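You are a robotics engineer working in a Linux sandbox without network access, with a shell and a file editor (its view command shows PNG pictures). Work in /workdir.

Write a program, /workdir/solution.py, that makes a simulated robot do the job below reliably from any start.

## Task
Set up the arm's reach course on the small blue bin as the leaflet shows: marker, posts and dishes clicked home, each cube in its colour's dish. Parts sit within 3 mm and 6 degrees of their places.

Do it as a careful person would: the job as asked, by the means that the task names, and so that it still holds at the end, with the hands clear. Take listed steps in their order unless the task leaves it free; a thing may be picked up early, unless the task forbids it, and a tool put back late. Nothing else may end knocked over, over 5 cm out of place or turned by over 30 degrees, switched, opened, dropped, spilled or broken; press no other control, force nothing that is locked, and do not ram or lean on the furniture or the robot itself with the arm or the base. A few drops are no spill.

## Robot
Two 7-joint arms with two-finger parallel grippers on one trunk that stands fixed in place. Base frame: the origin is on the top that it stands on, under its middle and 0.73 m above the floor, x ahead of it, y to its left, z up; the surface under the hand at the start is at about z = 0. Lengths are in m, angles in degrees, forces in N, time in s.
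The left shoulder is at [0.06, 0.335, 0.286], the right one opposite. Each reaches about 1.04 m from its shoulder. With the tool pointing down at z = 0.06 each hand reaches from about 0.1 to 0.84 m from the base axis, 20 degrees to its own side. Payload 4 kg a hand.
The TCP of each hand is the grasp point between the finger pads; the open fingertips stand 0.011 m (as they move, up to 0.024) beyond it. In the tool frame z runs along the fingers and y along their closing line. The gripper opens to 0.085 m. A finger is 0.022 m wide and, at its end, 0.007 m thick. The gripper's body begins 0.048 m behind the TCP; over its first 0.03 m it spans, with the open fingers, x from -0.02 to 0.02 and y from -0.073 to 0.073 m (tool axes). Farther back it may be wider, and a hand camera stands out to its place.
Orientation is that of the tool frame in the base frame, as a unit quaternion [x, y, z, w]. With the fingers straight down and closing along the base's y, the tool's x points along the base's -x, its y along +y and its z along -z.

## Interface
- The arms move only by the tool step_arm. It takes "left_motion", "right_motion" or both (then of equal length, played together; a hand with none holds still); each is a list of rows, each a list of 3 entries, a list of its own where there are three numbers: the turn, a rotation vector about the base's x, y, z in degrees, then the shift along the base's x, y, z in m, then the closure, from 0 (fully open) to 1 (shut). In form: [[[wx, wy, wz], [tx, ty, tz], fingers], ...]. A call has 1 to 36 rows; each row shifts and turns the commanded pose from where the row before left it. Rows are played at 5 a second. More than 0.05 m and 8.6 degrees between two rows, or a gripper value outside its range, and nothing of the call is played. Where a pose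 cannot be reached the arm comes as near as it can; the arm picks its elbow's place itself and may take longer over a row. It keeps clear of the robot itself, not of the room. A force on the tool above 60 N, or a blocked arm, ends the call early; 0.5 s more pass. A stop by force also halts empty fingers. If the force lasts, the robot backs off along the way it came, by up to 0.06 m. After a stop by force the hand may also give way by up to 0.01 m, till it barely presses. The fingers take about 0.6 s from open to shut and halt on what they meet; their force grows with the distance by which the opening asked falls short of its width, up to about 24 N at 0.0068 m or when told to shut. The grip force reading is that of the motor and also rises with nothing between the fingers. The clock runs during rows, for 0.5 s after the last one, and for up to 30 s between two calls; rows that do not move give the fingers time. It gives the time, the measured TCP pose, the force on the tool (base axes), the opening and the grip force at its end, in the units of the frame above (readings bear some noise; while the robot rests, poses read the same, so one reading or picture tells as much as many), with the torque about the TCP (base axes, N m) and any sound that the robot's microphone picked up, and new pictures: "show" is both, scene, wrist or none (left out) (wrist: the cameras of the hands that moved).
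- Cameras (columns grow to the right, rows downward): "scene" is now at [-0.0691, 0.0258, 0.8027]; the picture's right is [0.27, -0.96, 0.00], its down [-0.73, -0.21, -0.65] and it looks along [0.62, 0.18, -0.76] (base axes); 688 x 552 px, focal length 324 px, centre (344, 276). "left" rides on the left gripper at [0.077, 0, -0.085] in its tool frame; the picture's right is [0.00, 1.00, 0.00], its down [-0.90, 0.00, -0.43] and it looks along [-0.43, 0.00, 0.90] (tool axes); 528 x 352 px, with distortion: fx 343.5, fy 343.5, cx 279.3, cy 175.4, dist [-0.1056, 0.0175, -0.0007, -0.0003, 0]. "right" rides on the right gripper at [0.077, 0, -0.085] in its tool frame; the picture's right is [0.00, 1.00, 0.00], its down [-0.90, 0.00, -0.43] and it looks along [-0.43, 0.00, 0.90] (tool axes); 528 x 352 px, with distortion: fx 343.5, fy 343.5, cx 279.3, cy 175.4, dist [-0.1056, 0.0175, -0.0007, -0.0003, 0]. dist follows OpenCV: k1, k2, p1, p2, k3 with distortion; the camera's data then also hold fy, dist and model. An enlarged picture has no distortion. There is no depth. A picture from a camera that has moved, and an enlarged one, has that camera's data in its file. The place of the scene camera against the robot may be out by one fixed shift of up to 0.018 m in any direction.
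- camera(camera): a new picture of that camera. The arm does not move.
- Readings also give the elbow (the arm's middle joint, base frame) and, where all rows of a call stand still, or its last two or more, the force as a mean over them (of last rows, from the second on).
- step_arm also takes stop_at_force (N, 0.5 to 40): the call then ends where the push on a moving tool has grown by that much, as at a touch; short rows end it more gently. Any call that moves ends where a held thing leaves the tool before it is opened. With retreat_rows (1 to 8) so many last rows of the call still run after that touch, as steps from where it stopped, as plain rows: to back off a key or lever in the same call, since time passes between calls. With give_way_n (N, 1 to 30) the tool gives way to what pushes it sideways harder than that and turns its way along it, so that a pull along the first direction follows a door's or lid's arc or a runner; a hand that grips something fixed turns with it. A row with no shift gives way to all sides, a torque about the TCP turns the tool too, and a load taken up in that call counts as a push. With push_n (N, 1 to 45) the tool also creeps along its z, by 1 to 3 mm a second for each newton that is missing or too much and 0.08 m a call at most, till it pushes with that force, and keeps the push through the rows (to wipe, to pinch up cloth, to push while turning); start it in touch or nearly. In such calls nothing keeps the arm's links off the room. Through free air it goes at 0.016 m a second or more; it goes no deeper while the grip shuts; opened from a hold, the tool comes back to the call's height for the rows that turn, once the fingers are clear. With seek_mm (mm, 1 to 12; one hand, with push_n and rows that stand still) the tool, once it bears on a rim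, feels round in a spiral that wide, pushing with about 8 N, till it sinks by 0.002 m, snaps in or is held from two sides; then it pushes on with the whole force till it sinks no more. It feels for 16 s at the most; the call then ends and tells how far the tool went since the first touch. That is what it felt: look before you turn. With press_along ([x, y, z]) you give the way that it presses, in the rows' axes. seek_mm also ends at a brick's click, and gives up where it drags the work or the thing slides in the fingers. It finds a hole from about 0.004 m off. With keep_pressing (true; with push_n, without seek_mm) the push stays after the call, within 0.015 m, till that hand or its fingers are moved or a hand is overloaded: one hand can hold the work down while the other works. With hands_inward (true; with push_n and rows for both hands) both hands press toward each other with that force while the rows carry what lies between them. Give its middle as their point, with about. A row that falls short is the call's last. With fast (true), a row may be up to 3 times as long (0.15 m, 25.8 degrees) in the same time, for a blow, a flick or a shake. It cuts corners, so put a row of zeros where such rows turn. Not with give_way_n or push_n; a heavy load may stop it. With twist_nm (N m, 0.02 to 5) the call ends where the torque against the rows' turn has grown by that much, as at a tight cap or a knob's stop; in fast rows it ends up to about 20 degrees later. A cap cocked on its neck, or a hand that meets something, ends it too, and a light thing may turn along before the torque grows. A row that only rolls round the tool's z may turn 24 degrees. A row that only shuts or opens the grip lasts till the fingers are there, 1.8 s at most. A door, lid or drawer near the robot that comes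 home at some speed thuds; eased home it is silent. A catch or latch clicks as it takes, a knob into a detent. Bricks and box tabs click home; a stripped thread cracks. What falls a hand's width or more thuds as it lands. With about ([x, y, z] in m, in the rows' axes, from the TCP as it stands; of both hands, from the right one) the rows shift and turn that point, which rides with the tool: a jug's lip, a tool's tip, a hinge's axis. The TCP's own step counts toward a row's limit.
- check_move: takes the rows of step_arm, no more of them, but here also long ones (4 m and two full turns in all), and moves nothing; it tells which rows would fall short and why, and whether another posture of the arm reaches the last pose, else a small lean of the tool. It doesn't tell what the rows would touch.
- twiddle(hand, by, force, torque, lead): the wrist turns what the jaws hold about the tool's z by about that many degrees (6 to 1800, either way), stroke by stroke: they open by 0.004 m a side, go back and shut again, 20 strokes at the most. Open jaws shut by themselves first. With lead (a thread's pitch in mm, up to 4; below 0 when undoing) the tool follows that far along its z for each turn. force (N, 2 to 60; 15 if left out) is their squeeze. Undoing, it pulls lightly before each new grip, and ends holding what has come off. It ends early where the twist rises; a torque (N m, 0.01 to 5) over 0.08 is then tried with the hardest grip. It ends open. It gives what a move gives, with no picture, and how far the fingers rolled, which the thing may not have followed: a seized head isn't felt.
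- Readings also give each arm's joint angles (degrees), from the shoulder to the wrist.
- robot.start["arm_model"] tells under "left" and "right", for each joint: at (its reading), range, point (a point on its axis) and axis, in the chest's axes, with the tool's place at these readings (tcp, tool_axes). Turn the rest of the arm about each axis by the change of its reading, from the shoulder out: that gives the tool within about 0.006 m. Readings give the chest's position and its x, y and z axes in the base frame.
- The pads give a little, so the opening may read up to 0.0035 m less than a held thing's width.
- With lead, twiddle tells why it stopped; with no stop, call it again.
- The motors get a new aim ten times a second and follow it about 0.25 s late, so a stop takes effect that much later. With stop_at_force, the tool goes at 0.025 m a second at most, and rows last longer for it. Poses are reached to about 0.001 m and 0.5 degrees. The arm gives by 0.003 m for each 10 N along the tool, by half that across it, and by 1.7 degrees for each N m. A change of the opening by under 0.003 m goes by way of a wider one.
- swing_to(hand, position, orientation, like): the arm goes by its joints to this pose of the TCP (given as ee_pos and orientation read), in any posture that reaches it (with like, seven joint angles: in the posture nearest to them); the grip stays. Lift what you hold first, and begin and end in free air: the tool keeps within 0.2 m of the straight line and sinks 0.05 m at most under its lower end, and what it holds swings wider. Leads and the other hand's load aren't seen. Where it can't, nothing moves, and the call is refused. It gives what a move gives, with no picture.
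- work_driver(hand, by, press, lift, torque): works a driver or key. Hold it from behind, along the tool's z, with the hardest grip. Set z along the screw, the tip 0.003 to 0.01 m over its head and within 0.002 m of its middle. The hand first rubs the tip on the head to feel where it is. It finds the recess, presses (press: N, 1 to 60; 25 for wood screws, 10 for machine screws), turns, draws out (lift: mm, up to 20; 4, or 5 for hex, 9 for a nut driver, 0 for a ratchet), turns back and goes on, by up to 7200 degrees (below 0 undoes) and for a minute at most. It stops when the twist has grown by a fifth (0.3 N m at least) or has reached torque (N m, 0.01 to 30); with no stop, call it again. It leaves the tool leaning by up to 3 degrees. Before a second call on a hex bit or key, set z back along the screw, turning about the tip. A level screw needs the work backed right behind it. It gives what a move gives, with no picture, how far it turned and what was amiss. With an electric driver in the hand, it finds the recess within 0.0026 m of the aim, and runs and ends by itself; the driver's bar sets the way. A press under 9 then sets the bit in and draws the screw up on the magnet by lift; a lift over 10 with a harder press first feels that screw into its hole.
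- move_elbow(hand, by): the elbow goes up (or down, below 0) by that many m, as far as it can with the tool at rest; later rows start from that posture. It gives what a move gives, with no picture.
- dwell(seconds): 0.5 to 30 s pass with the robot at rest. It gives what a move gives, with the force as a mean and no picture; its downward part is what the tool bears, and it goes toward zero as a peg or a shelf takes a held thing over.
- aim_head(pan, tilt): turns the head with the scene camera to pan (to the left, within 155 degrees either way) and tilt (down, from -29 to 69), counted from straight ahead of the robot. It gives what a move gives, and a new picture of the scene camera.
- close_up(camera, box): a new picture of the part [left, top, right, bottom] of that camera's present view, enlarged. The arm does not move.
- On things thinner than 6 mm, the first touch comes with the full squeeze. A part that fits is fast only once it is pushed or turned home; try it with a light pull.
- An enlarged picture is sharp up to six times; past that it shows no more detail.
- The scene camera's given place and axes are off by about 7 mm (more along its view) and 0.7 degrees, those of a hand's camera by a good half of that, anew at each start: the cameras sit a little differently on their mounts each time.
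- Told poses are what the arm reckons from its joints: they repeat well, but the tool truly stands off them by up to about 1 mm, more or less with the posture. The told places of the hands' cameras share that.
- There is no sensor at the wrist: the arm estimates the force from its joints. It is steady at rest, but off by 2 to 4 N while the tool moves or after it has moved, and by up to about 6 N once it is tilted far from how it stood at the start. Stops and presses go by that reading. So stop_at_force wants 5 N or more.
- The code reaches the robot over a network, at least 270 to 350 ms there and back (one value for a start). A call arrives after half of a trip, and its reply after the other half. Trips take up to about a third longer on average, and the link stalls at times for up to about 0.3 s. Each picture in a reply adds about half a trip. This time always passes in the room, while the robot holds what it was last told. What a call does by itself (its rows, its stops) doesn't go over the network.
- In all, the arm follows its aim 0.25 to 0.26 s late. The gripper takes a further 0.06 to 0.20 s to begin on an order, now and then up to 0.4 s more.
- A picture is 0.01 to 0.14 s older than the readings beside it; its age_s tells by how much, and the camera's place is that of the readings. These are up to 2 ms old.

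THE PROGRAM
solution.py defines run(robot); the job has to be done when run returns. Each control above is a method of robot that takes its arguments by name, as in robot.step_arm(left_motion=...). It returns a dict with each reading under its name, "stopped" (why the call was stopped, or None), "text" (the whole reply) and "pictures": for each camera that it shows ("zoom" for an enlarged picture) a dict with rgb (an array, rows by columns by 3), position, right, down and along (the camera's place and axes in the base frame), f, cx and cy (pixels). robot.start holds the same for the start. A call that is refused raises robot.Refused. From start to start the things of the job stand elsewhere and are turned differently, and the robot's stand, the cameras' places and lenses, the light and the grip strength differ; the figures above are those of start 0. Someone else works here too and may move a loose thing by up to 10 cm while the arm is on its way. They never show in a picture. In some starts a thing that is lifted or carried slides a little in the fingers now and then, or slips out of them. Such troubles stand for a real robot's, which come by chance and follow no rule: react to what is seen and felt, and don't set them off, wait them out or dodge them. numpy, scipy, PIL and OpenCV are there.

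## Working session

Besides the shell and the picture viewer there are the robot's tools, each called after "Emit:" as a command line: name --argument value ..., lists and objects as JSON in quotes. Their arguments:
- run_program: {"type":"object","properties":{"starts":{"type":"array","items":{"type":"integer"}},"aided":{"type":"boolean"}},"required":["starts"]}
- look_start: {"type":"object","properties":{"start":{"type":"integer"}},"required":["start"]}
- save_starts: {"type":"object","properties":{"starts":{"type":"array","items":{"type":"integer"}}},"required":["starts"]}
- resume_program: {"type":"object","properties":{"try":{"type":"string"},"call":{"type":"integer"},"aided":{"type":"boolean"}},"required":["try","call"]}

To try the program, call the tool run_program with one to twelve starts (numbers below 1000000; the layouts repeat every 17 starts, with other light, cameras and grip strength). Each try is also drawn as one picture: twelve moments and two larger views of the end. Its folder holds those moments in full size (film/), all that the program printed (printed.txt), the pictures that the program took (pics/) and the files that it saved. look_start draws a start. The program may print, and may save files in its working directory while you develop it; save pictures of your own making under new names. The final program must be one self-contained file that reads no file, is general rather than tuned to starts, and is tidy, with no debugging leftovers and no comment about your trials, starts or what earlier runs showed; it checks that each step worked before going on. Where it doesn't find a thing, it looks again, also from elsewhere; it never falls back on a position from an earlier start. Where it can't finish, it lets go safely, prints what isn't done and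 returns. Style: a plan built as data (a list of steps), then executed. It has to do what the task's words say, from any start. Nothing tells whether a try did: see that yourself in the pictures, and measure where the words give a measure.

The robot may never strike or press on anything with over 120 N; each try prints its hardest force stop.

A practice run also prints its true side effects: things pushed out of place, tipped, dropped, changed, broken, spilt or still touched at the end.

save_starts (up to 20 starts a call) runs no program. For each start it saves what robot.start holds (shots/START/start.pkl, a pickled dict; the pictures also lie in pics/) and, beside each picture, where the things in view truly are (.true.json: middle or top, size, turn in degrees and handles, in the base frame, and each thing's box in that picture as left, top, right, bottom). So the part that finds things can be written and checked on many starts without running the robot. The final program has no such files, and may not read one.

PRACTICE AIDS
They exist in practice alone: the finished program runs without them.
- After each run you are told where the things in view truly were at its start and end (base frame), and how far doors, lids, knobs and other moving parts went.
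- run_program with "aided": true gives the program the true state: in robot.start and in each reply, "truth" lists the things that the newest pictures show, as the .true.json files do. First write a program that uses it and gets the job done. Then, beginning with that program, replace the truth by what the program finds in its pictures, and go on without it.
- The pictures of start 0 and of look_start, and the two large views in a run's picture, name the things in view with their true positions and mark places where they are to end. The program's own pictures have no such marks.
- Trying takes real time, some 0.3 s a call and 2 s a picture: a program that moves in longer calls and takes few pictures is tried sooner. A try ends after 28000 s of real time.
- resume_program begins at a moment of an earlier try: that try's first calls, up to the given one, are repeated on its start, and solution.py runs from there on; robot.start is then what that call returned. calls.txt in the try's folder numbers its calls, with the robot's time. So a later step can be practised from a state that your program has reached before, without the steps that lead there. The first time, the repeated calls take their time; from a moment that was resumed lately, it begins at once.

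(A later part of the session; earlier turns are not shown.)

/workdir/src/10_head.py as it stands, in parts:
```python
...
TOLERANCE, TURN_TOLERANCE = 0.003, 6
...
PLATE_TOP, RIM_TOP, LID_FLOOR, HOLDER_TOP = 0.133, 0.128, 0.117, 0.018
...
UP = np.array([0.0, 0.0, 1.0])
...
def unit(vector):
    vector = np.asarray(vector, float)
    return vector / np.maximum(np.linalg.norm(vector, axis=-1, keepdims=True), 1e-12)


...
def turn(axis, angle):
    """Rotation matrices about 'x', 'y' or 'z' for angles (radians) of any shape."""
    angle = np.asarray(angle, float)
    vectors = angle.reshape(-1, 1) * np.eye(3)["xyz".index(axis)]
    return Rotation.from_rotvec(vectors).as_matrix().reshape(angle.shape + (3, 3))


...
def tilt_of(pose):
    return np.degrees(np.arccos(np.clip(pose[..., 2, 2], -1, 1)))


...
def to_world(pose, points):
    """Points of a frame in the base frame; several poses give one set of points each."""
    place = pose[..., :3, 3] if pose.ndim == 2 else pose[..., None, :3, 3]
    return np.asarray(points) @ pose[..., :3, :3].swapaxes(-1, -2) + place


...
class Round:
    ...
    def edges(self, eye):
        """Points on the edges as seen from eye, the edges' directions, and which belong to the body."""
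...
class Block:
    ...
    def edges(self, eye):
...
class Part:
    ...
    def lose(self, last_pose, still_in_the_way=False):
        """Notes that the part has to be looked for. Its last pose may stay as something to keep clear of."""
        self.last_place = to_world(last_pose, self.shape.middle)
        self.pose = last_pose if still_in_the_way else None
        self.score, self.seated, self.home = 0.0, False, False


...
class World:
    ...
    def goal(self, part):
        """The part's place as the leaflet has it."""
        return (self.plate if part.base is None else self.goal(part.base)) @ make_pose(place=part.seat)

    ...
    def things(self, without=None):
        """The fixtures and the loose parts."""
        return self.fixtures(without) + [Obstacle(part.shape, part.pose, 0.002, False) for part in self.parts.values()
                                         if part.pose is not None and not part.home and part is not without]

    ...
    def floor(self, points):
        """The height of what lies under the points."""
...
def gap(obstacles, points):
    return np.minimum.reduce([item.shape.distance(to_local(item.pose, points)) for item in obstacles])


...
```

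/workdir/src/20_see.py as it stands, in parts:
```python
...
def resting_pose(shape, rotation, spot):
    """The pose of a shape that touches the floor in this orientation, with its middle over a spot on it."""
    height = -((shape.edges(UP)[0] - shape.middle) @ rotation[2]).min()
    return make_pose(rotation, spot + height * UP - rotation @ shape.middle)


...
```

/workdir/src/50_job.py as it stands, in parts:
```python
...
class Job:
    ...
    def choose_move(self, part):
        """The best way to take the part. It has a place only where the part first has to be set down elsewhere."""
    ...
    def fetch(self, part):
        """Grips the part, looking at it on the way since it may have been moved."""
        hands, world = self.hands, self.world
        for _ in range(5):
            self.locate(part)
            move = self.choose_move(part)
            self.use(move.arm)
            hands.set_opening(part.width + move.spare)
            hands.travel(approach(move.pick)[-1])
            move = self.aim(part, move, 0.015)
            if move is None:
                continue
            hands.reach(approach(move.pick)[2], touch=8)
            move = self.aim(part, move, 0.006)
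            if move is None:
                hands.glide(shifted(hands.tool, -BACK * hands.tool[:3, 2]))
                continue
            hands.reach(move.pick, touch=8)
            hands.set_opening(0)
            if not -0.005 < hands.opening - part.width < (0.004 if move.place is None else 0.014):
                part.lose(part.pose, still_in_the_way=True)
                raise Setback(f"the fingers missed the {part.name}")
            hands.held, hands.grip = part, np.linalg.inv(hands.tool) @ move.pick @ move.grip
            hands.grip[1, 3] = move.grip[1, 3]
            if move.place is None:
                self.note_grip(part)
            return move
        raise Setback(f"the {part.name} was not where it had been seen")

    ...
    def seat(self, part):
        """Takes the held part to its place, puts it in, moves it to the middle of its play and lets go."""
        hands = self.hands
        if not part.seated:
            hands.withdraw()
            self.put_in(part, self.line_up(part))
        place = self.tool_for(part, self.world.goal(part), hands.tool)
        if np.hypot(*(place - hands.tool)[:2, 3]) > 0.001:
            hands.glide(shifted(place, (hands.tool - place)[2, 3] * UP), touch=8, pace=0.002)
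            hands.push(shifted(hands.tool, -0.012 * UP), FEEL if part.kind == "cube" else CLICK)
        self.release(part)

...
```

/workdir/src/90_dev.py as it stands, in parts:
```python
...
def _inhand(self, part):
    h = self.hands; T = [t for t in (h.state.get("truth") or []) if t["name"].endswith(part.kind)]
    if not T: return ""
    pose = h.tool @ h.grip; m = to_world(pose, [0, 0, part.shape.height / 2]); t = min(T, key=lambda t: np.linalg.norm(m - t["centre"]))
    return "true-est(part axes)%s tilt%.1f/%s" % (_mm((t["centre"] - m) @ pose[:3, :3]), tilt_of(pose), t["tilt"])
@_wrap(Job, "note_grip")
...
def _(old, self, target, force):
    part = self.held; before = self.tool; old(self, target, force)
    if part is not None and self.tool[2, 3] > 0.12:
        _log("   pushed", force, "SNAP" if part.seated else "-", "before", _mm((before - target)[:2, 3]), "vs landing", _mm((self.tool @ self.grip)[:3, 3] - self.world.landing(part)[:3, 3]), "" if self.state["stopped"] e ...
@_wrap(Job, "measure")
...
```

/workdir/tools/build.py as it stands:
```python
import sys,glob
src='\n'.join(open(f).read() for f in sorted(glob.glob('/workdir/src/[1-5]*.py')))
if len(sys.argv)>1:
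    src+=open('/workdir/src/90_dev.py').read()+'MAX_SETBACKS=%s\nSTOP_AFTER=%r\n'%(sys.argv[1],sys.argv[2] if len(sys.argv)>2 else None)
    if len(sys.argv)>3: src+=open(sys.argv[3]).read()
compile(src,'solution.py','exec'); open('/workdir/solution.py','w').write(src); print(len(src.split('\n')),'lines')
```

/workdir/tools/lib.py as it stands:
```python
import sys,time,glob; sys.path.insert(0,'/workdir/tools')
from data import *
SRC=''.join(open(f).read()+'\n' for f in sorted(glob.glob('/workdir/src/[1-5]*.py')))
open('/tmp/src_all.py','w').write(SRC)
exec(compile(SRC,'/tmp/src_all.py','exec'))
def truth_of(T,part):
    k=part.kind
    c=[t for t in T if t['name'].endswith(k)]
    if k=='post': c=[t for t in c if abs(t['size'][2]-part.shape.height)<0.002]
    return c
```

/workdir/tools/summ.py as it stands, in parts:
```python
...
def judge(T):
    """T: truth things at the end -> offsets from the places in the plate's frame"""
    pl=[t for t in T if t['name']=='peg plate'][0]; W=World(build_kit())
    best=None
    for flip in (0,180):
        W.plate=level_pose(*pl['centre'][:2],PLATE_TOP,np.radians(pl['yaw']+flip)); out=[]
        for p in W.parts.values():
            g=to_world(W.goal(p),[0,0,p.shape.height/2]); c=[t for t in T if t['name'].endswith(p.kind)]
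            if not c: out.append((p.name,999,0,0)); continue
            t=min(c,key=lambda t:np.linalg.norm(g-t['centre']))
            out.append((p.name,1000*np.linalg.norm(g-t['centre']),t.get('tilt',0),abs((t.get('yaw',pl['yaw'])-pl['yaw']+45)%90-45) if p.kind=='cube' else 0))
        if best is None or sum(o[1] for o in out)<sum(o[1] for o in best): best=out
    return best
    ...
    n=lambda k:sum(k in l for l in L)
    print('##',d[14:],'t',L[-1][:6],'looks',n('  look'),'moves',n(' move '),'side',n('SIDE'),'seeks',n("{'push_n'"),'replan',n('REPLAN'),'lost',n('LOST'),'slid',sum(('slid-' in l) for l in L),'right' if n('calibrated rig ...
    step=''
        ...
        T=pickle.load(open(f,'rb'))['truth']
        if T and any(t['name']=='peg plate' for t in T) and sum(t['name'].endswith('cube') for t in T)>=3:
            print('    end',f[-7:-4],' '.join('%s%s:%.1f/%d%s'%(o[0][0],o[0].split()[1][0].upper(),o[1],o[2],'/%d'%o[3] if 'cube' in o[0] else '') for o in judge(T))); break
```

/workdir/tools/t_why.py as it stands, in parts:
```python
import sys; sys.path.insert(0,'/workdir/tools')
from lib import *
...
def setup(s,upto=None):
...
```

```bash
cd /workdir && python3 - <<'E'
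def rep(a,b,cnt=1):
    global s
    assert s.count(a)==cnt,(a,s.count(a)); s=s.replace(a,b)
p='src/50_job.py'; s=open(p).read()
rep('''        if np.hypot(*(place - hands.tool)[:2, 3]) > 0.001:
''','''        if np.hypot(*(place - hands.tool)[:2, 3]) > 0.001 or np.abs(place - hands.tool)[:3, :3].max() > 0.03:
''')
rep('''            part.lose(part.pose, still_in_the_way=True)
        return False
''','''            part.lose(part.pose, still_in_the_way=True)
        elif part.kind == "cube" and tilt_of(part.pose) > TURN_TOLERANCE / 2:
            part.seated = False
        return False
''')
open(p,'w').write(s)
E
cat tools/t_why.py | head -30; cat > tools/t_drop.py <<'E'
"""random dropped poses -> can the planner get the part home?"""
import sys; sys.path.insert(0,'/workdir/tools')
from t_why import *
rng=np.random.default_rng(int(sys.argv[1]))
for name,tilt in eval(sys.argv[2]):
  out=[]
  for trial in range(int(sys.argv[3])):
    s=int(rng.integers(17)); J,k=setup(s); W=J.world; H=J.hands
    W.table_spots += [*to_world(W.plate, [(x * 0.08, y * 0.14, 0) for x in (-1, 1) for y in (-1, 1)]), *(arm.shoulder for arm in H.arms)]
    p=W.parts[name]
    if p.pose is None: continue
    for q in W.parts.values():
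        if q is p: break
        q.pose=W.goal(q); q.home=True
    a,b=p.middle,W.goal(p)[:3,3]
    for _ in range(500):
        c=a+(b-a)*rng.random()+rng.normal(0,0.04,3); c[2]=W.floor(c)
        pose=resting_pose(p.shape,turn('z',rng.random()*6.28)@turn('y',np.radians(tilt)),c)
        if gap(W.things(without=p),to_world(pose,p.shape.edges(UP)[0])).min()>-0.0005: break
    p.pose=pose; p.score=.9; n=0; t0=time.time()
    try:
        while n<4:
            m=J.choose_move(p)
            if m.place is None: break
            n+=1; q=m.place@m.grip
            if p.kind=='dish' and tilt_of(q)>45:
                ax=unit(np.cross(UP,q[:3,2])); R=Rotation.from_rotvec(-ax*np.radians(tilt_of(q)-40)).as_matrix()@q[:3,:3]
                q=resting_pose(p.shape,R,to_world(q,p.shape.middle)*(1,1,0))
            p.pose=q
        r=str(n)
    except Setback as e: r='X%d'%n
    out.append(r+{0:'',PLATE_TOP:'p',LID_FLOOR:'l',HOLDER_TOP:'h'}[c[2]]+('(%d:%.0fmm)'%(s,1000*(gap(W.things(without=p),to_world(pose,p.shape.middle)))) if r[0] in 'X4' else ''))
  print(name,tilt,' '.join(out),flush=True)
E
export OMP_NUM_THREADS=1; time (python3 tools/t_drop.py 1 "[('green dish',180),('green dish',40),('start marker',180),('green cube',0)]" 10 > /tmp/o1 2>&1 &  python3 tools/t_drop.py 2 "[('start marker',90),('yellow post',90),('pink post',90),('orange dish',0)]" 10 > /tmp/o2 2>&1; wait); cat /tmp/o1 /tmp/o2
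```

```text
import sys; sys.path.insert(0,'/workdir/tools')
from lib import *
class R: Refused=KeyError
def setup(s,upto=None):
    d=pickle.load(open(f'/workdir/shots/{s}/start.pkl','rb')); r=R(); r.start=d
    J=Job(r); W=J.world; H=J.hands; A=layout(s); W.stay_high=False
    g=lambda n:[t for t in A if n in t['name']]
    pl=g('peg plate')[0]; W.plate=level_pose(*pl['centre'][:2],PLATE_TOP,np.radians(pl['yaw']))
    if g('leaflet'): t=g('leaflet')[0]; W.leaflet=level_pose(*t['centre'][:2],0,np.radians(t['yaw']))@make_pose(place=(0,-0.0965,0))
    elif s==3: W.leaflet=level_pose(-0.11,0.10,0,np.radians(90))
    else: W.leaflet=W.plate@make_pose(place=(0,0.30,-PLATE_TOP))
    if g('holder'): t=g('holder')[0]; W.holder.pose=level_pose(*t['centre'][:2],0,np.radians(t['yaw']))
    pool={k:g('target '+k) for k in('dish','cube')}
    for p in W.parts.values():
        c=(pool[p.kind] and [pool[p.kind].pop()]) if p.kind in pool else truth_of(A,p)
        if not c: continue
        t=c[0]; Rm=turn('z',np.radians(t['yaw']))@turn('y',np.radians(t['tilt']))
        p.pose=make_pose(Rm,np.array(t['centre'])-Rm@[0,0,p.shape.height/2]); p.score=1; W.table_spots.append(p.middle)
    for a in H.arms: H.state={**H.state,a.side+'_joint angles':np.degrees(a.inverse(a.parking[None])[0][0])}
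    H.arm.mount=np.zeros(6); H.select(H.arm)
    for p in W.parts.values():
        if p.name==upto: break
        if upto: p.pose=W.goal(p); p.home=True
    return J,bool(g('leaflet'))
if __name__=='__main__':
  ims=[]
  for s,n in [(3,'yellow cube'),(3,'orange cube'),(8,'orange dish'),(10,'start marker'),(13,'green cube'),(14,'orange cube'),(16,'start marker'),(16,'pink cube'),(1,'start marker')]:
    J,k=setup(s,n); W=J.world; p=W.parts[n]
    x,y=np.meshgrid(np.arange(-.2,.2,.001),np.arange(.2,-.2,-.001)); im=np.zeros(x.shape+(3,),np.uint8)
    for z in np.arange(0.005,0.3,0.01):
green dish 180 X0p(8:5mm) X0(8:40mm) 1 X0(4:34mm) X0(14:36mm) 1 X0(5:39mm) X0(8:43mm) 1p X0(2:30mm)
green dish 40 0 0p 0 0 0 0p 0p 0p 0 X0(12:28mm)
start marker 180 1h 1 1p 1 1 X0(10:2mm) 1 1p X0(12:6mm) 1p
green cube 0 X0(10:10mm) 0 0 0 X0(13:18mm) 0 0 0 0 0
start marker 90 0 0 0p 0p 0h 0p 0 0 0h 0
yellow post 90 X0(4:23mm) X0(10:23mm) 0 0h X0(10:31mm) 1 0 0p 0p 1
pink post 90 0p X0h(12:8mm) X0l(9:8mm) 0h 1h 0h X0(6:37mm) 0 1p 0
orange dish 0 X0p(9:19mm) 0p 0 X0(12:-5mm) 0p 0 0p 0p 0 0
real	1m59.315s
user	2m31.900s
sys	0m1.370s
```

```bash
cd /workdir && sed -i "s/pl=\[t for t in T if t\['name'\]=='peg plate'\]\[0\]/pl=[t for t in T if t['name']=='small bin lid'][0]/; s/any(t\['name'\]=='peg plate' for t in T)/any(t['name']=='small bin lid' for t in T)/; s/for flip in (0,180):/for flip in (0,180,.4,-.4,180.4,179.6):/; s/'seeks',n(\"{'push_n'\")/'probes',n('pushed'),'slidelooks',n('   slide')/; s/'slid',sum(('slid-' in l) for l in L),//" tools/summ.py && OMP_NUM_THREADS=1 python3 tools/summ.py 010 | grep -v SETB; python3 tools/build.py 6
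```

```text
## 010_start0 t 1142.4 looks 133 moves 19 side 0 probes 0 slidelooks 0 replan 0 lost 1 
    find the leaflet's stand |   13.8    swing posture differs [  -6.    1.    0.   76.   18.  111. -109.] [   8.    0.   13.   76.   18.  111. -109.]
    end 133 sM:1.7/0 yP:1.2/0 gP:1.2/0 oP:1.7/0 pP:0.7/0 yD:1.2/0 gD:1.2/0 oD:66.1/1 pD:0.7/1 yC:1.2/0/0 gC:102.4/0/0 oC:97.3/0/0 pC:152.1/0/0
## 010_start1 t 1169.9 looks 167 moves 17 side 1 probes 0 slidelooks 0 replan 2 lost 5 right
    start marker |  175.3  move start marker right lean138 cost16.5 spare20 SIDE [ 0.46 -0.08  0.03]
    end 167 sM:0.6/0 yP:0.9/0 gP:1.1/0 oP:0.3/0 pP:3.0/3 yD:0.9/0 gD:1.1/0 oD:0.3/0 pD:66.1/0 yC:1.9/0/0 gC:1.5/0/0 oC:1.5/0/0 pC:65.2/0/0
## 010_start6 t 1156.6 looks 126 moves 17 side 0 probes 0 slidelooks 0 replan 1 lost 2 
    green dish |  440.3    #189 step_arm ['left hand out of reach, approached as far as the arm can: row 8 (row 8: joint 6 at its end (1 is at the shoulder); short by 0.014 m and 0.0 degr
    end 126 sM:2.2/0 yP:1.3/0 gP:2.8/2 oP:2.1/0 pP:3.6/1 yD:1.3/0 gD:2.6/2 oD:63.4/2 pD:3.6/2 yC:362.7/0/33 gC:294.4/0/9 oC:370.9/0/9 pC:346.2/0/9
## 010_start12 t 1095.0 looks 124 moves 17 side 0 probes 0 slidelooks 0 replan 0 lost 0 
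    end 124 sM:0.6/0 yP:1.3/0 gP:1.1/0 oP:0.7/0 pP:1.5/1 yD:1.3/0 gD:1.1/0 oD:1.1/0 pD:11.0/1 yC:347.0/0/40 gC:298.0/0/40 oC:388.1/0/40 pC:355.9/0/8
1916 lines
```

Emit:
run_program --starts '[0,35,37,44]' --aided true

```text
start 0: the program ran to its end; ended at 611 s after 300 calls; force stops 0; side effects: none; picture: runs/011_start0/film.png
truly, at the start (base frame, m): target cube middle [0.882, 0.341, 0.016], turned 38.0 degrees; target cube middle [0.541, 0.49, 0.016], turned 64.0 degrees; target cube middle [0.921, 0.282, 0.016], turned -104.0 degrees; target cube middle [0.49, 0.429, 0.016], turned 125.0 degrees; start marker middle [0.436, 0.002, 0.015], turned -75.0 degrees; target post middle [0.599, 0.035, 0.025], turned -118.0 degrees; target dish middle [0.696, 0.479, 0.012], turned -50.0 degrees; target post middle [0.453, 0.102, 0.038], turned 40.0 degrees; target dish middle [0.825, 0.267, 0.012], turned 123.0 degrees; target post middle [0.342, 0.236, 0.045], turned 40.0 degrees; target dish middle [0.603, 0.435, 0.012], turned -131.0 degrees; target post middle [0.416, 0.147, 0.052], turned 40.0 degrees; target dish middle [0.769, 0.373, 0.012], turned 23.0 degrees; course leaflet middle [0.309, 0.498, 0.133], turned 34.0 degrees; post holder middle [0.416, 0.147, 0.009], turned 40.0 degrees; peg plate middle [0.592, 0.228, 0.125], turned 45.0 degrees
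truly, at the end (base frame, m): target cube middle [0.592, 0.164, 0.194], turned 46.0 degrees; target cube middle [0.623, 0.26, 0.208], turned 46.0 degrees; target cube middle [0.525, 0.228, 0.223], turned -135.0 degrees; target cube middle [0.525, 0.293, 0.236], turned 136.0 degrees; start marker middle [0.688, 0.195, 0.136], turned -58.0 degrees; target post middle [0.591, 0.164, 0.146], turned -103.0 degrees; target dish middle [0.592, 0.164, 0.173], turned -64.0 degrees; target post middle [0.622, 0.26, 0.153], turned 41.0 degrees; target dish middle [0.622, 0.26, 0.187], turned 154.0 degrees; target post middle [0.526, 0.229, 0.16], turned 25.0 degrees; target dish middle [0.526, 0.229, 0.201], turned -115.0 degrees; target post middle [0.525, 0.293, 0.167], turned 55.0 degrees; target dish middle [0.526, 0.293, 0.215], turned 54.0 degrees; course leaflet middle [0.309, 0.498, 0.133], turned 34.0 degrees
The course is set up.

start 35: the program ran to its end; ended at 841 s after 417 calls; force stops 0; side effects: none; picture: runs/011_start35/film.png
truly, at the start (base frame, m): target cube middle [0.931, 0.321, 0.016], turned -72.0 degrees; target cube middle [0.549, 0.492, 0.016], turned -139.0 degrees; target cube middle [0.691, 0.522, 0.016], turned 72.0 degrees; target cube middle [0.58, 0.55, 0.016], turned -89.0 degrees; start marker middle [0.7, 0.039, 0.015], turned -62.0 degrees; target post middle [0.386, 0.339, 0.025], turned -109.0 degrees; target dish middle [0.458, 0.413, 0.012], turned 144.0 degrees; target post middle [0.541, 0.033, 0.038], turned 46.0 degrees; target dish middle [0.843, 0.282, 0.012], turned -119.0 degrees; target post middle [0.416, 0.154, 0.045], turned 46.0 degrees; target dish middle [0.741, 0.434, 0.012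], turned 146.0 degrees; target post middle [0.499, 0.073, 0.052], turned 46.0 degrees; target dish middle [0.677, 0.373, 0.012], turned 47.0 degrees; course leaflet middle [0.296, 0.539, 0.133], turned 56.0 degrees; post holder middle [0.499, 0.073, 0.009], turned 46.0 degrees; peg plate middle [0.592, 0.228, 0.125], turned 45.0 degrees
truly, at the end (base frame, m): target cube middle [0.59, 0.157, 0.194], turned -44.0 degrees; target cube middle [0.618, 0.254, 0.209], turned -134.0 degrees; target cube middle [0.525, 0.22, 0.223], turned 46.0 degrees; target cube middle [0.522, 0.284, 0.237], turned -134.0 degrees; start marker middle [0.686, 0.189, 0.136], turned -90.0 degrees; target post middle [0.59, 0.156, 0.146], turned -125.0 degrees; target dish middle [0.59, 0.156, 0.173], turned 132.0 degrees; target post middle [0.62, 0.253, 0.153], turned 18.0 degrees; target dish middle [0.62, 0.253, 0.187], turned -97.0 degrees; target post middle [0.524, 0.22, 0.16], turned 77.0 degrees; target dish middle [0.524, 0.22, 0.201], turned 131.0 degrees; target post middle [0.523, 0.285, 0.167], turned 103.0 degrees; target dish middle [0.523, 0.285, 0.215], turned 78.0 degrees; course leaflet middle [0.296, 0.539, 0.133], turned 56.0 degrees
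put in the yellow dish: the yellow dish does not go into its seat
put in the pink dish: the pink dish slipped out of the fingers
The course is set up.

start 37: the program ran to its end; ended at 39 s after 19 calls; force stops 0; side effects: none; picture: runs/011_start37/film.png
truly, at the start (base frame, m): target cube middle [0.376, 0.312, 0.016], turned -13.0 degrees; target cube middle [0.02, 0.136, 0.016], turned 114.0 degrees; target cube middle [0.292, 0.337, 0.016], turned -112.0 degrees; target cube middle [0.09, 0.223, 0.016], turned 173.0 degrees; start marker middle [0.117, -0.18, 0.015], turned -49.0 degrees; target post middle [0.107, -0.117, 0.025], turned 33.0 degrees; target dish middle [0.175, 0.367, 0.012], turned -145.0 degrees; target post middle [0.355, -0.105, 0.038], turned 91.0 degrees; target dish middle [0.462, 0.286, 0.012], turned 92.0 degrees; target post middle [0.181, -0.109, 0.045], turned 91.0 degrees; target dish middle [0.193, 0.268, 0.012], turned 114.0 degrees; target post middle [0.297, -0.106, 0.052], turned 91.0 degrees; target dish middle [0.366, 0.232, 0.012], turned 84.0 degrees; peg plate middle [0.258, 0.08, 0.125], turned 90.0 degrees; small bin lid middle [0.255, 0.08, 0.119], turned 90.0 degrees; power lead middle [0.35, 0.565, 0.003]
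truly, at the end (base frame, m): target cube middle [0.376, 0.312, 0.016], turned -13.0 degrees; target cube middle [0.02, 0.136, 0.016], turned 114.0 degrees; target cube middle [0.292, 0.337, 0.016], turned -112.0 degrees; target cube middle [0.09, 0.223, 0.016], turned 173.0 degrees; start marker middle [0.117, -0.18, 0.015], turned -49.0 degrees; target post middle [0.107, -0.117, 0.025], turned 33.0 degrees; target dish middle [0.175, 0.367, 0.012], turned -145.0 degrees; target post middle [0.355, -0.105, 0.038], turned 91.0 degrees; target dish middle [0.462, 0.286, 0.012], turned 92.0 degrees; target post middle [0.181, -0.109, 0.045], turned 91.0 degrees; target dish middle [0.193, 0.268, 0.012], turned 114.0 degrees; target post middle [0.297, -0.106, 0.052], turned 91.0 degrees; target dish middle [0.366, 0.232, 0.012], turned 84.0 degrees; wheel roller middle [0.143, -0.597, 0.02], turned 90.0 degrees; wheel roller middle [0.143, -0.649, 0.02], turned 90.0 degrees; wheel roller middle [0.143, -0.701, 0.02], turned 90.0 degrees
find the leaflet's stand: the arm found no way
find the leaflet's stand: the arm found no way
Not done: start marker, yellow post, green post, orange post, pink post, yellow dish, green dish, orange dish, pink dish, yellow cube, green cube, orange cube, pink cube

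start 44: the program ran to its end; ended at 917 s after 442 calls; force stops 0; side effects: none; picture: runs/011_start44/film.png
truly, at the start (base frame, m): target cube middle [0.788, 0.49, 0.016], turned -87.0 degrees; target cube middle [0.676, 0.476, 0.016], turned 131.0 degrees; target cube middle [0.728, 0.514, 0.016], turned 151.0 degrees; target cube middle [0.517, 0.674, 0.016], turned 0.0 degrees; start marker middle [0.439, 0.032, 0.016], turned 130.0 degrees; target post middle [0.371, 0.103, 0.025], turned -127.0 degrees; target dish middle [0.703, 0.377, 0.012], turned 66.0 degrees; target post middle [0.44, 0.114, 0.038], turned 39.0 degrees; target dish middle [0.606, 0.512, 0.012], turned 145.0 degrees; target post middle [0.332, 0.251, 0.045], turned 39.0 degrees; target dish middle [0.432, 0.552, 0.012], turned 30.0 degrees; target post middle [0.404, 0.16, 0.052], turned 39.0 degrees; target dish middle [0.8, 0.402, 0.012], turned -42.0 degrees; peg plate middle [0.522, 0.298, 0.125], turned 45.0 degrees; small bin lid middle [0.52, 0.3, 0.119], turned 45.0 degrees; post holder middle [0.404, 0.16, 0.009], turned 39.0 degrees
truly, at the end (base frame, m): target cube middle [0.521, 0.233, 0.194], turned -134.0 degrees; target cube middle [0.549, 0.331, 0.208], turned 136.0 degrees; target cube middle [0.453, 0.296, 0.222], turned 45.0 degrees; target cube middle [0.452, 0.36, 0.236], turned -45.0 degrees; start marker middle [0.614, 0.267, 0.135], turned -87.0 degrees; target post middle [0.519, 0.233, 0.145], turned -111.0 degrees; target dish middle [0.52, 0.233, 0.172], turned 97.0 degrees; target post middle [0.548, 0.33, 0.152], turned 85.0 degrees; target dish middle [0.548, 0.331, 0.186], turned 116.0 degrees; target post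 middle [0.453, 0.297, 0.159], turned 39.0 degrees; target dish middle [0.454, 0.297, 0.2], turned 38.0 degrees; target post middle [0.45, 0.361, 0.166], turned 84.0 degrees; target dish middle [0.451, 0.361, 0.214], turned 19.0 degrees; course leaflet middle [0.207, 0.597, 0.133], turned 59.0 degrees
put in the start marker: the start marker does not go into its seat
The course is set up.
```

```bash
cd /workdir; export OMP_NUM_THREADS=1; python3 tools/summ.py 011; for s in 0 35 44; do echo "## $s"; grep -E '==|pushed|slide|noted' runs/011_start$s/log.txt | sed -e 's/== put in the /\n/' -e 's/true-est(part axes)/te/' -e 's/, /,/g' -e 's/ *[0-9.]* *pushed/ P/' -e 's/before//' -e 's/vs landing//' -e 's/ *[0-9.]* *noted.*\] \[/ N[/' -e 's/ *[0-9.]* *slide.*slid/ s/' -e 's/ tilt[0-9./]*//' -e 's/#.*//' | tr -d '\r' | awk 'BEGIN{ORS=""} /^[a-z]/{print "\n"} {print}' | cut -c1-420; done
```

```text
## 011_start0 t  601.8 looks 93 moves 13 side 0 probes 28 slidelooks 5 replan 0 lost 0 
    find the leaflet's stand |   13.9    swing posture differs [  -6.    1.    0.   76.   18.  111. -109.] [   8.    0.   13.   76.   18.  111. -109.]
    end 093 sM:0.3/0 yP:0.8/0 gP:0.8/0 oP:0.7/0 pP:0.9/0 yD:0.5/0 gD:0.8/0 oD:0.7/1 pD:0.1/0 yC:0.5/0/1 gC:0.3/0/1 oC:2.1/1/0 pC:0.9/0/1
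## 011_start35 t  835.4 looks 124 moves 16 side 0 probes 45 slidelooks 19 replan 1 lost 2 right
    yellow dish |  475.5 !! SETBACK the yellow dish does not go into its seat
    pink dish |  644.7 !! SETBACK the pink dish slipped out of the fingers
    end 124 sM:2.2/0 yP:2.1/0 gP:1.6/0 oP:1.3/0 pP:0.8/0 yD:2.1/0 gD:1.6/1 oD:1.3/0 pD:0.8/0 yC:1.5/0/0 gC:2.3/1/0 oC:1.6/0/0 pC:1.8/0/0
## 011_start37 t   38.0 looks 6 moves 0 side 0 probes 0 slidelooks 0 replan 0 lost 0 
    find the leaflet's stand |   27.6 !! SETBACK the arm found no way
    find the leaflet's stand |   38.0 !! SETBACK the arm found no way
## 011_start44 t  913.1 looks 109 moves 16 side 0 probes 85 slidelooks 9 replan 1 lost 1 
    start marker |  333.9 !! SETBACK the start marker does not go into its seat
    end 109 sM:7.6/0 yP:5.4/1 gP:6.9/1 oP:5.5/1 pP:7.0/1 yD:4.7/0 gD:7.5/1 oD:4.7/1 pD:6.1/0 yC:4.0/0/1 gC:6.8/1/1 oC:5.0/1/0 pC:4.7/0/0
## 0
   0.0 == find the bin    8.6 == find the leaflet's stand   25.4 == find the parts   73.5 
start marker  N[-0.2,1.0,0.0] te[-0.7,-0.7,-0.0] P 17 SNAP  [0.3,-0.1]  [0.8,-0.2,-0.4]  113.5 
yellow post  N[-0.1,-0.1,-0.0] te[-0.7,-0.2,-0.0] P 17 -  [-0.2,0.9]  [-0.3,-1.2,3.3]  P 17 SNAP  [-0.3,-1.4]  [-0.0,-1.3,-0.2]  P 17 SNAP  [0.0,0.0]  [-0.0,-1.2,0.1]  158.9 
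green post  N[-0.1,-0.4,0.0] te[0.0,0.4,0.0] P 17 -  [-0.4,-0.2]  [0.2,-0.1,2.8]  P 17 SNAP  [0.3,-0.0]  [0.2,-0.1,-0.4]  196.7 
orange post  N[-0.0,-0.5,-0.0] te[-0.4,0.7,-0.0] P 17 -  [0.4,0.2]  [0.9,-0.9,11.7]  s0.0 te[-0.2,0.0,0.1] P 17 -  [-0.5,0.9]  [-0.3,2.8,11.8]  s0.0 te[0.3,1.1,0.0] P 17 -  [0.1,-1.1]  [-0.2,-2.0,11.7]  s0.0 te[-0.2,-0.1,0.1] P 17 -  [-0.5,0.7]  [1.8,0.1,11.6]  s0.0 te[0.1,0.2,0.2] P 17 -  [-0.4,-0.3]  [-0.3,0.5,2.3]  P 17 SNAP  [0.6,-0.7]  [-0.4,0.5,-0.4]  251.8 
pink post  N[0.5,-0.2,0.0] te[-0.7,0.2,0.0] P 17 SNAP  [-0.7,0.1]  [0.4,0.6,-0.1]  286.6 
yellow dish  N[0.2,-0.1,0.0] te[-1.5,0.2,0.0] P 6 -  [-0.3,0.5]  [-0.5,-0.7,4.3]  P 17 SNAP  [-0.4,-0.6]  [-0.2,-0.3,-0.4]  324.2 
green dish  N[0.1,0.6,0.0] te[-1.1,-0.6,-0.0] P 6 -  [0.7,0.6]  [0.1,0.2,5.0]  P 17 SNAP  [0.2,0.2]  [0.9,-0.0,-0.1]  P 17 SNAP  [0.0,0.0]  [-0.1,-0.2,-0.2]  367.3 
orange dish  N[0.7,0.0,-0.0] te[-2.0,0.4,-0.0] P 6 -  [0.2,-0.5]  [0.2,-0.5,4.5]  P 17 SNAP  [0.4,-0.5]  [0.6,-0.3,0.0]  P 17 SNAP  [0.0,0.0]  [-0.0,-0.8,0.1]  408.9 
pink dish  N[0.1,0.5,-0.0] te[-1.3,-0.2,0.0] P 6 -  [0.1,0.1]  [0.6,-0.5,4.1]  P 17 SNAP  [0.7,-0.5]  [-0.3,-0.5,-0.1]  446.5 
yellow cube  N[-0.2,-0.4,0.0] te[-0.4,0.3,0.5] P 6 -  [0.1,-0.7]  [0.1,-0.5,0.4]  480.7 
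green cube  N[-0.9,0.6,-0.0] te[-0.6,-0.9,0.5] P 6 -  [0.6,0.1]  [1.0,0.1,0.4]  521.5 
orange cube  N[-0.5,0.2,-0.0] te[0.1,-0.1,0.5] P 6 -  [0.6,0.2]  [0.9,1.1,3.9]  s0.8 te[-0.1,-0.3,-2.9] P 6 SNAP  [0.0,0.0]  [-0.6,-1.3,-0.0]  560.2 
pink cube  N[0.5,0.7,-0.0] te[-0.1,-0.4,0.5] P 6 -  [-0.0,0.6]  [-0.1,0.1,0.4]  596.9 == inspect the course  601.8 == take the hand away 
## 35
   0.0 == find the bin    8.6 == find the leaflet's stand   20.1 == find the parts  100.1 
start marker  N[-1.6,1.0,0.0] te[0.3,-1.3,-0.0] P 17 SNAP  [-0.8,0.3]  [0.7,0.6,0.4] nostop 185.1 
yellow post  N[-0.0,0.1,-0.0] te[1.0,-0.1,-0.0] P 17 SNAP  [-1.1,-0.1]  [-0.5,-0.6,0.0]  224.6 
green post  N[0.6,-0.5,0.0] te[-1.5,0.3,-0.0] P 17 -  [0.1,-0.0]  [0.3,0.2,3.6]  P 17 SNAP  [-0.1,0.1]  [0.2,-0.3,-0.5]  264.9 
orange post  N[-0.1,-0.4,0.0] te[0.7,0.9,0.0] P 17 SNAP  [0.6,-0.4]  [1.0,0.8,-0.1] nostop P 17 SNAP  [0.0,0.0]  [0.4,-0.1,0.1] nostop 304.5 
pink post  N[-0.4,-0.0,0.0] te[1.6,0.8,-0.0] P 17 -  [-0.4,0.5]  [1.7,2.5,4.5] nostop P 17 SNAP  [1.5,2.4]  [1.0,1.2,1.2] nostop P 17 SNAP  [0.0,0.0]  [0.4,0.5,-0.1] nostop 349.4 
yellow dish  N[0.5,0.0,0.0] te[-1.9,0.0,-0.0] P 6 -  [-0.0,0.2]  [0.9,-0.3,8.7]  s1.1 te[-4.7,0.4,1.3] P 6 -  [-0.1,0.5]  [0.3,1.6,8.6]  s0.7 te[-4.7,-0.0,1.4] P 6 -  [-0.6,0.5]  [-0.5,-1.6,8.5]  s0.6 te[-4.9,-0.3,1.5] P 6 -  [-0.2,0.3]  [1.9,0.7,8.6]  s1.0 te[-4.6,-0.6,1.3] P 6 -  [-0.2,0.1]  [-1.4,0.7,8.6]  s0.8 te[-4.5,-0.4,1.4] P 6 -  [-0.4,0.9]  [1.2,-0.6,8.7]  s0.9 te[-4.0,0.2,1.3] P 6 -  [-0.1,0.2]  [-2.0,-0.7
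green dish  N[0.0,0.0,-0.0] te[-0.9,-0.1,0.0] P 6 -  [-0.0,-0.1]  [0.2,0.0,5.0]  P 17 SNAP  [0.3,-0.2]  [0.9,-0.1,-0.4]  P 17 SNAP  [0.0,0.0]  [-0.1,-0.3,-0.2]  570.6 
orange dish  N[0.2,0.0,-0.0] te[-0.7,-0.2,-0.0] P 6 -  [0.4,-0.4]  [-0.2,-0.2,5.1]  P 17 SNAP  [-0.3,-0.3]  [1.0,-0.6,0.1]  P 17 SNAP  [0.0,0.0]  [-1.2,-0.3,0.0]  623.8 
pink dish  N[0.5,0.3,0.0] te[-1.6,0.3,-0.0] N[0.8,0.1,0.0] te[-2.0,-0.3,-0.0] P 6 -  [0.2,-0.5]  [0.8,-0.6,4.5]  P 17 SNAP  [0.8,-0.7]  [0.6,-0.1,0.0]  P 17 SNAP  [0.0,0.0]  [-0.9,-1.7,-0.3]  687.1 
yellow cube  N[-0.1,0.1,-0.0] te[-1.2,-0.3,0.5] P 6 -  [0.6,0.2]  [0.4,-0.7,0.2]  P 6 SNAP  [0.0,0.0]  [-1.3,-0.7,-0.3]  726.4 
green cube  N[0.1,0.3,-0.0] te[-0.4,-0.3,0.5] P 6 -  [-0.1,-0.5]  [0.6,-0.6,0.6]  P 6 SNAP  [0.0,0.0]  [-0.9,1.0,-0.2]  765.8 
orange cube  N[0.1,-0.5,-0.0] te[-0.9,0.5,0.5] P 6 -  [0.2,0.7]  [0.2,0.1,0.3]  799.8 
pink cube  N[0.4,-0.7,-0.0] te[1.1,0.2,0.5] P 6 -  [-0.6,0.1]  [0.0,-0.4,0.4]  832.8 == inspect the course  835.4 == take the hand away 
## 44
   0.0 == find the bin    8.4 == find the leaflet's stand   24.4 == find the parts   87.5 
start marker  N[0.0,0.0,0.0] te[-0.0,0.6,6.2] P 17 -  [0.7,-0.0]  [-0.0,-0.5,-3.1] nostop P 17 -  [0.1,-0.3]  [0.1,-0.4,-3.1]  P 27 -  [0.2,-0.3]  [0.2,-0.4,-3.1] nostop P 17 -  [0.2,0.6]  [0.6,-0.3,-3.2] nostop P 17 -  [0.5,1.3]  [0.5,-0.4,-3.1]  P 27 -  [0.5,1.5]  [0.6,-0.3,-3.1] nostop P 17 -  [-0.1,1.0]  [0.5,1.6,6.6]  P 17 -  [0.4,0.3]  [0.6,1.9,6.6]  P 27 -  [0.6,0.3]  [0.6,1.7,4.8]  P 17 -  [-0.1,0.1]  [0.1,-1
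yellow post  N[1.0,-1.3,0.0] te[-2.9,1.9,-0.0] P 17 -  [0.0,-0.0]  [1.0,-1.4,11.6]  s0.3 te[-1.9,0.9,-0.7] P 17 SNAP  [-0.8,1.5]  [0.2,-1.7,-0.8]  438.3 
green post  N[0.8,-0.7,-0.0] te[-1.8,0.7,0.0] P 17 -  [-0.1,0.0]  [0.6,-0.4,11.1]  s0.6 te[-2.3,0.3,-0.3] P 17 -  [-0.6,-0.0]  [0.7,-0.9,11.2]  s1.1 te[-2.1,0.9,-0.3] P 17 SNAP  [-0.1,-0.2]  [-0.7,1.6,-0.8]  481.7 
orange post  N[-0.3,-1.1,-0.0] te[-2.4,1.2,-0.0] P 17 SNAP  [0.1,0.3]  [-0.2,0.9,-1.5]  515.4 
pink post  N[0.5,-0.8,0.0] te[-1.3,0.9,-0.0] P 17 SNAP  [0.1,-0.1]  [-0.1,0.5,-1.0]  549.6 
yellow dish  N[0.3,0.0,-0.0] te[-1.1,-0.9,0.0] P 6 -  [-0.8,-0.1]  [-0.6,-0.7,2.9]  P 17 SNAP  [-0.6,-0.8]  [0.3,-0.6,-2.3]  597.9 
green dish  N[0.8,0.5,0.0] te[-1.6,-0.7,0.0] P 6 -  [0.1,0.1]  [0.3,-0.2,9.0]  s1.7 te[-2.0,-0.4,-0.1] P 6 -  [-0.5,0.3]  [1.3,0.5,9.0]  s1.6 te[-2.0,-0.7,-0.1] P 6 -  [0.4,-0.7]  [-1.2,-0.9,2.2]  P 17 SNAP  [0.3,-0.8]  [-0.7,-0.6,-1.0]  644.0 
orange dish  N[0.2,-0.4,-0.0] te[-1.6,0.5,0.0] P 6 -  [-0.0,-0.3]  [0.1,0.1,3.5]  P 17 SNAP  [0.1,0.1]  [0.6,0.1,-1.3]  682.2 
pink dish  N[0.3,-0.8,0.0] te[-0.8,-0.1,-0.0] P 6 -  [0.0,0.0]  [-0.1,-0.1,3.7]  P 17 SNAP  [-0.1,-0.1]  [0.5,0.0,-0.9]  720.9 
yellow cube  N[0.1,-0.7,-0.0] te[-0.5,0.4,0.5] P 6 -  [-0.1,0.2]  [-0.1,-0.4,-0.6]  759.5 
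green cube  N[-0.0,-0.6,0.0] te[-1.8,0.3,0.5] P 6 -  [0.0,0.5]  [-0.0,0.1,3.1]  P 6 SNAP  [0.0,0.0]  [-0.7,-0.3,0.0]  798.0 
orange cube  N[0.3,-0.2,-0.0] te[-0.7,-0.0,0.5] P 6 -  [0.8,-0.1]  [2.3,-0.2,5.4]  s1.2 te[-0.8,1.2,-1.4] P 6 -  [-1.3,0.1]  [0.0,-0.9,1.6]  N[0.4,-0.4,0.0] te[-0.4,0.2,-0.0] P 6 SNAP  [0.0,0.0]  [-1.5,-0.8,0.0]  872.9 
pink cube  N[1.0,-0.7,0.0] te[-1.5,0.3,0.5] P 6 -  [0.1,-0.5]  [0.5,0.2,4.2]  s4.4 te[-2.1,0.0,-4.2] 905.7 == inspect the course  913.1 == take the hand away 
```

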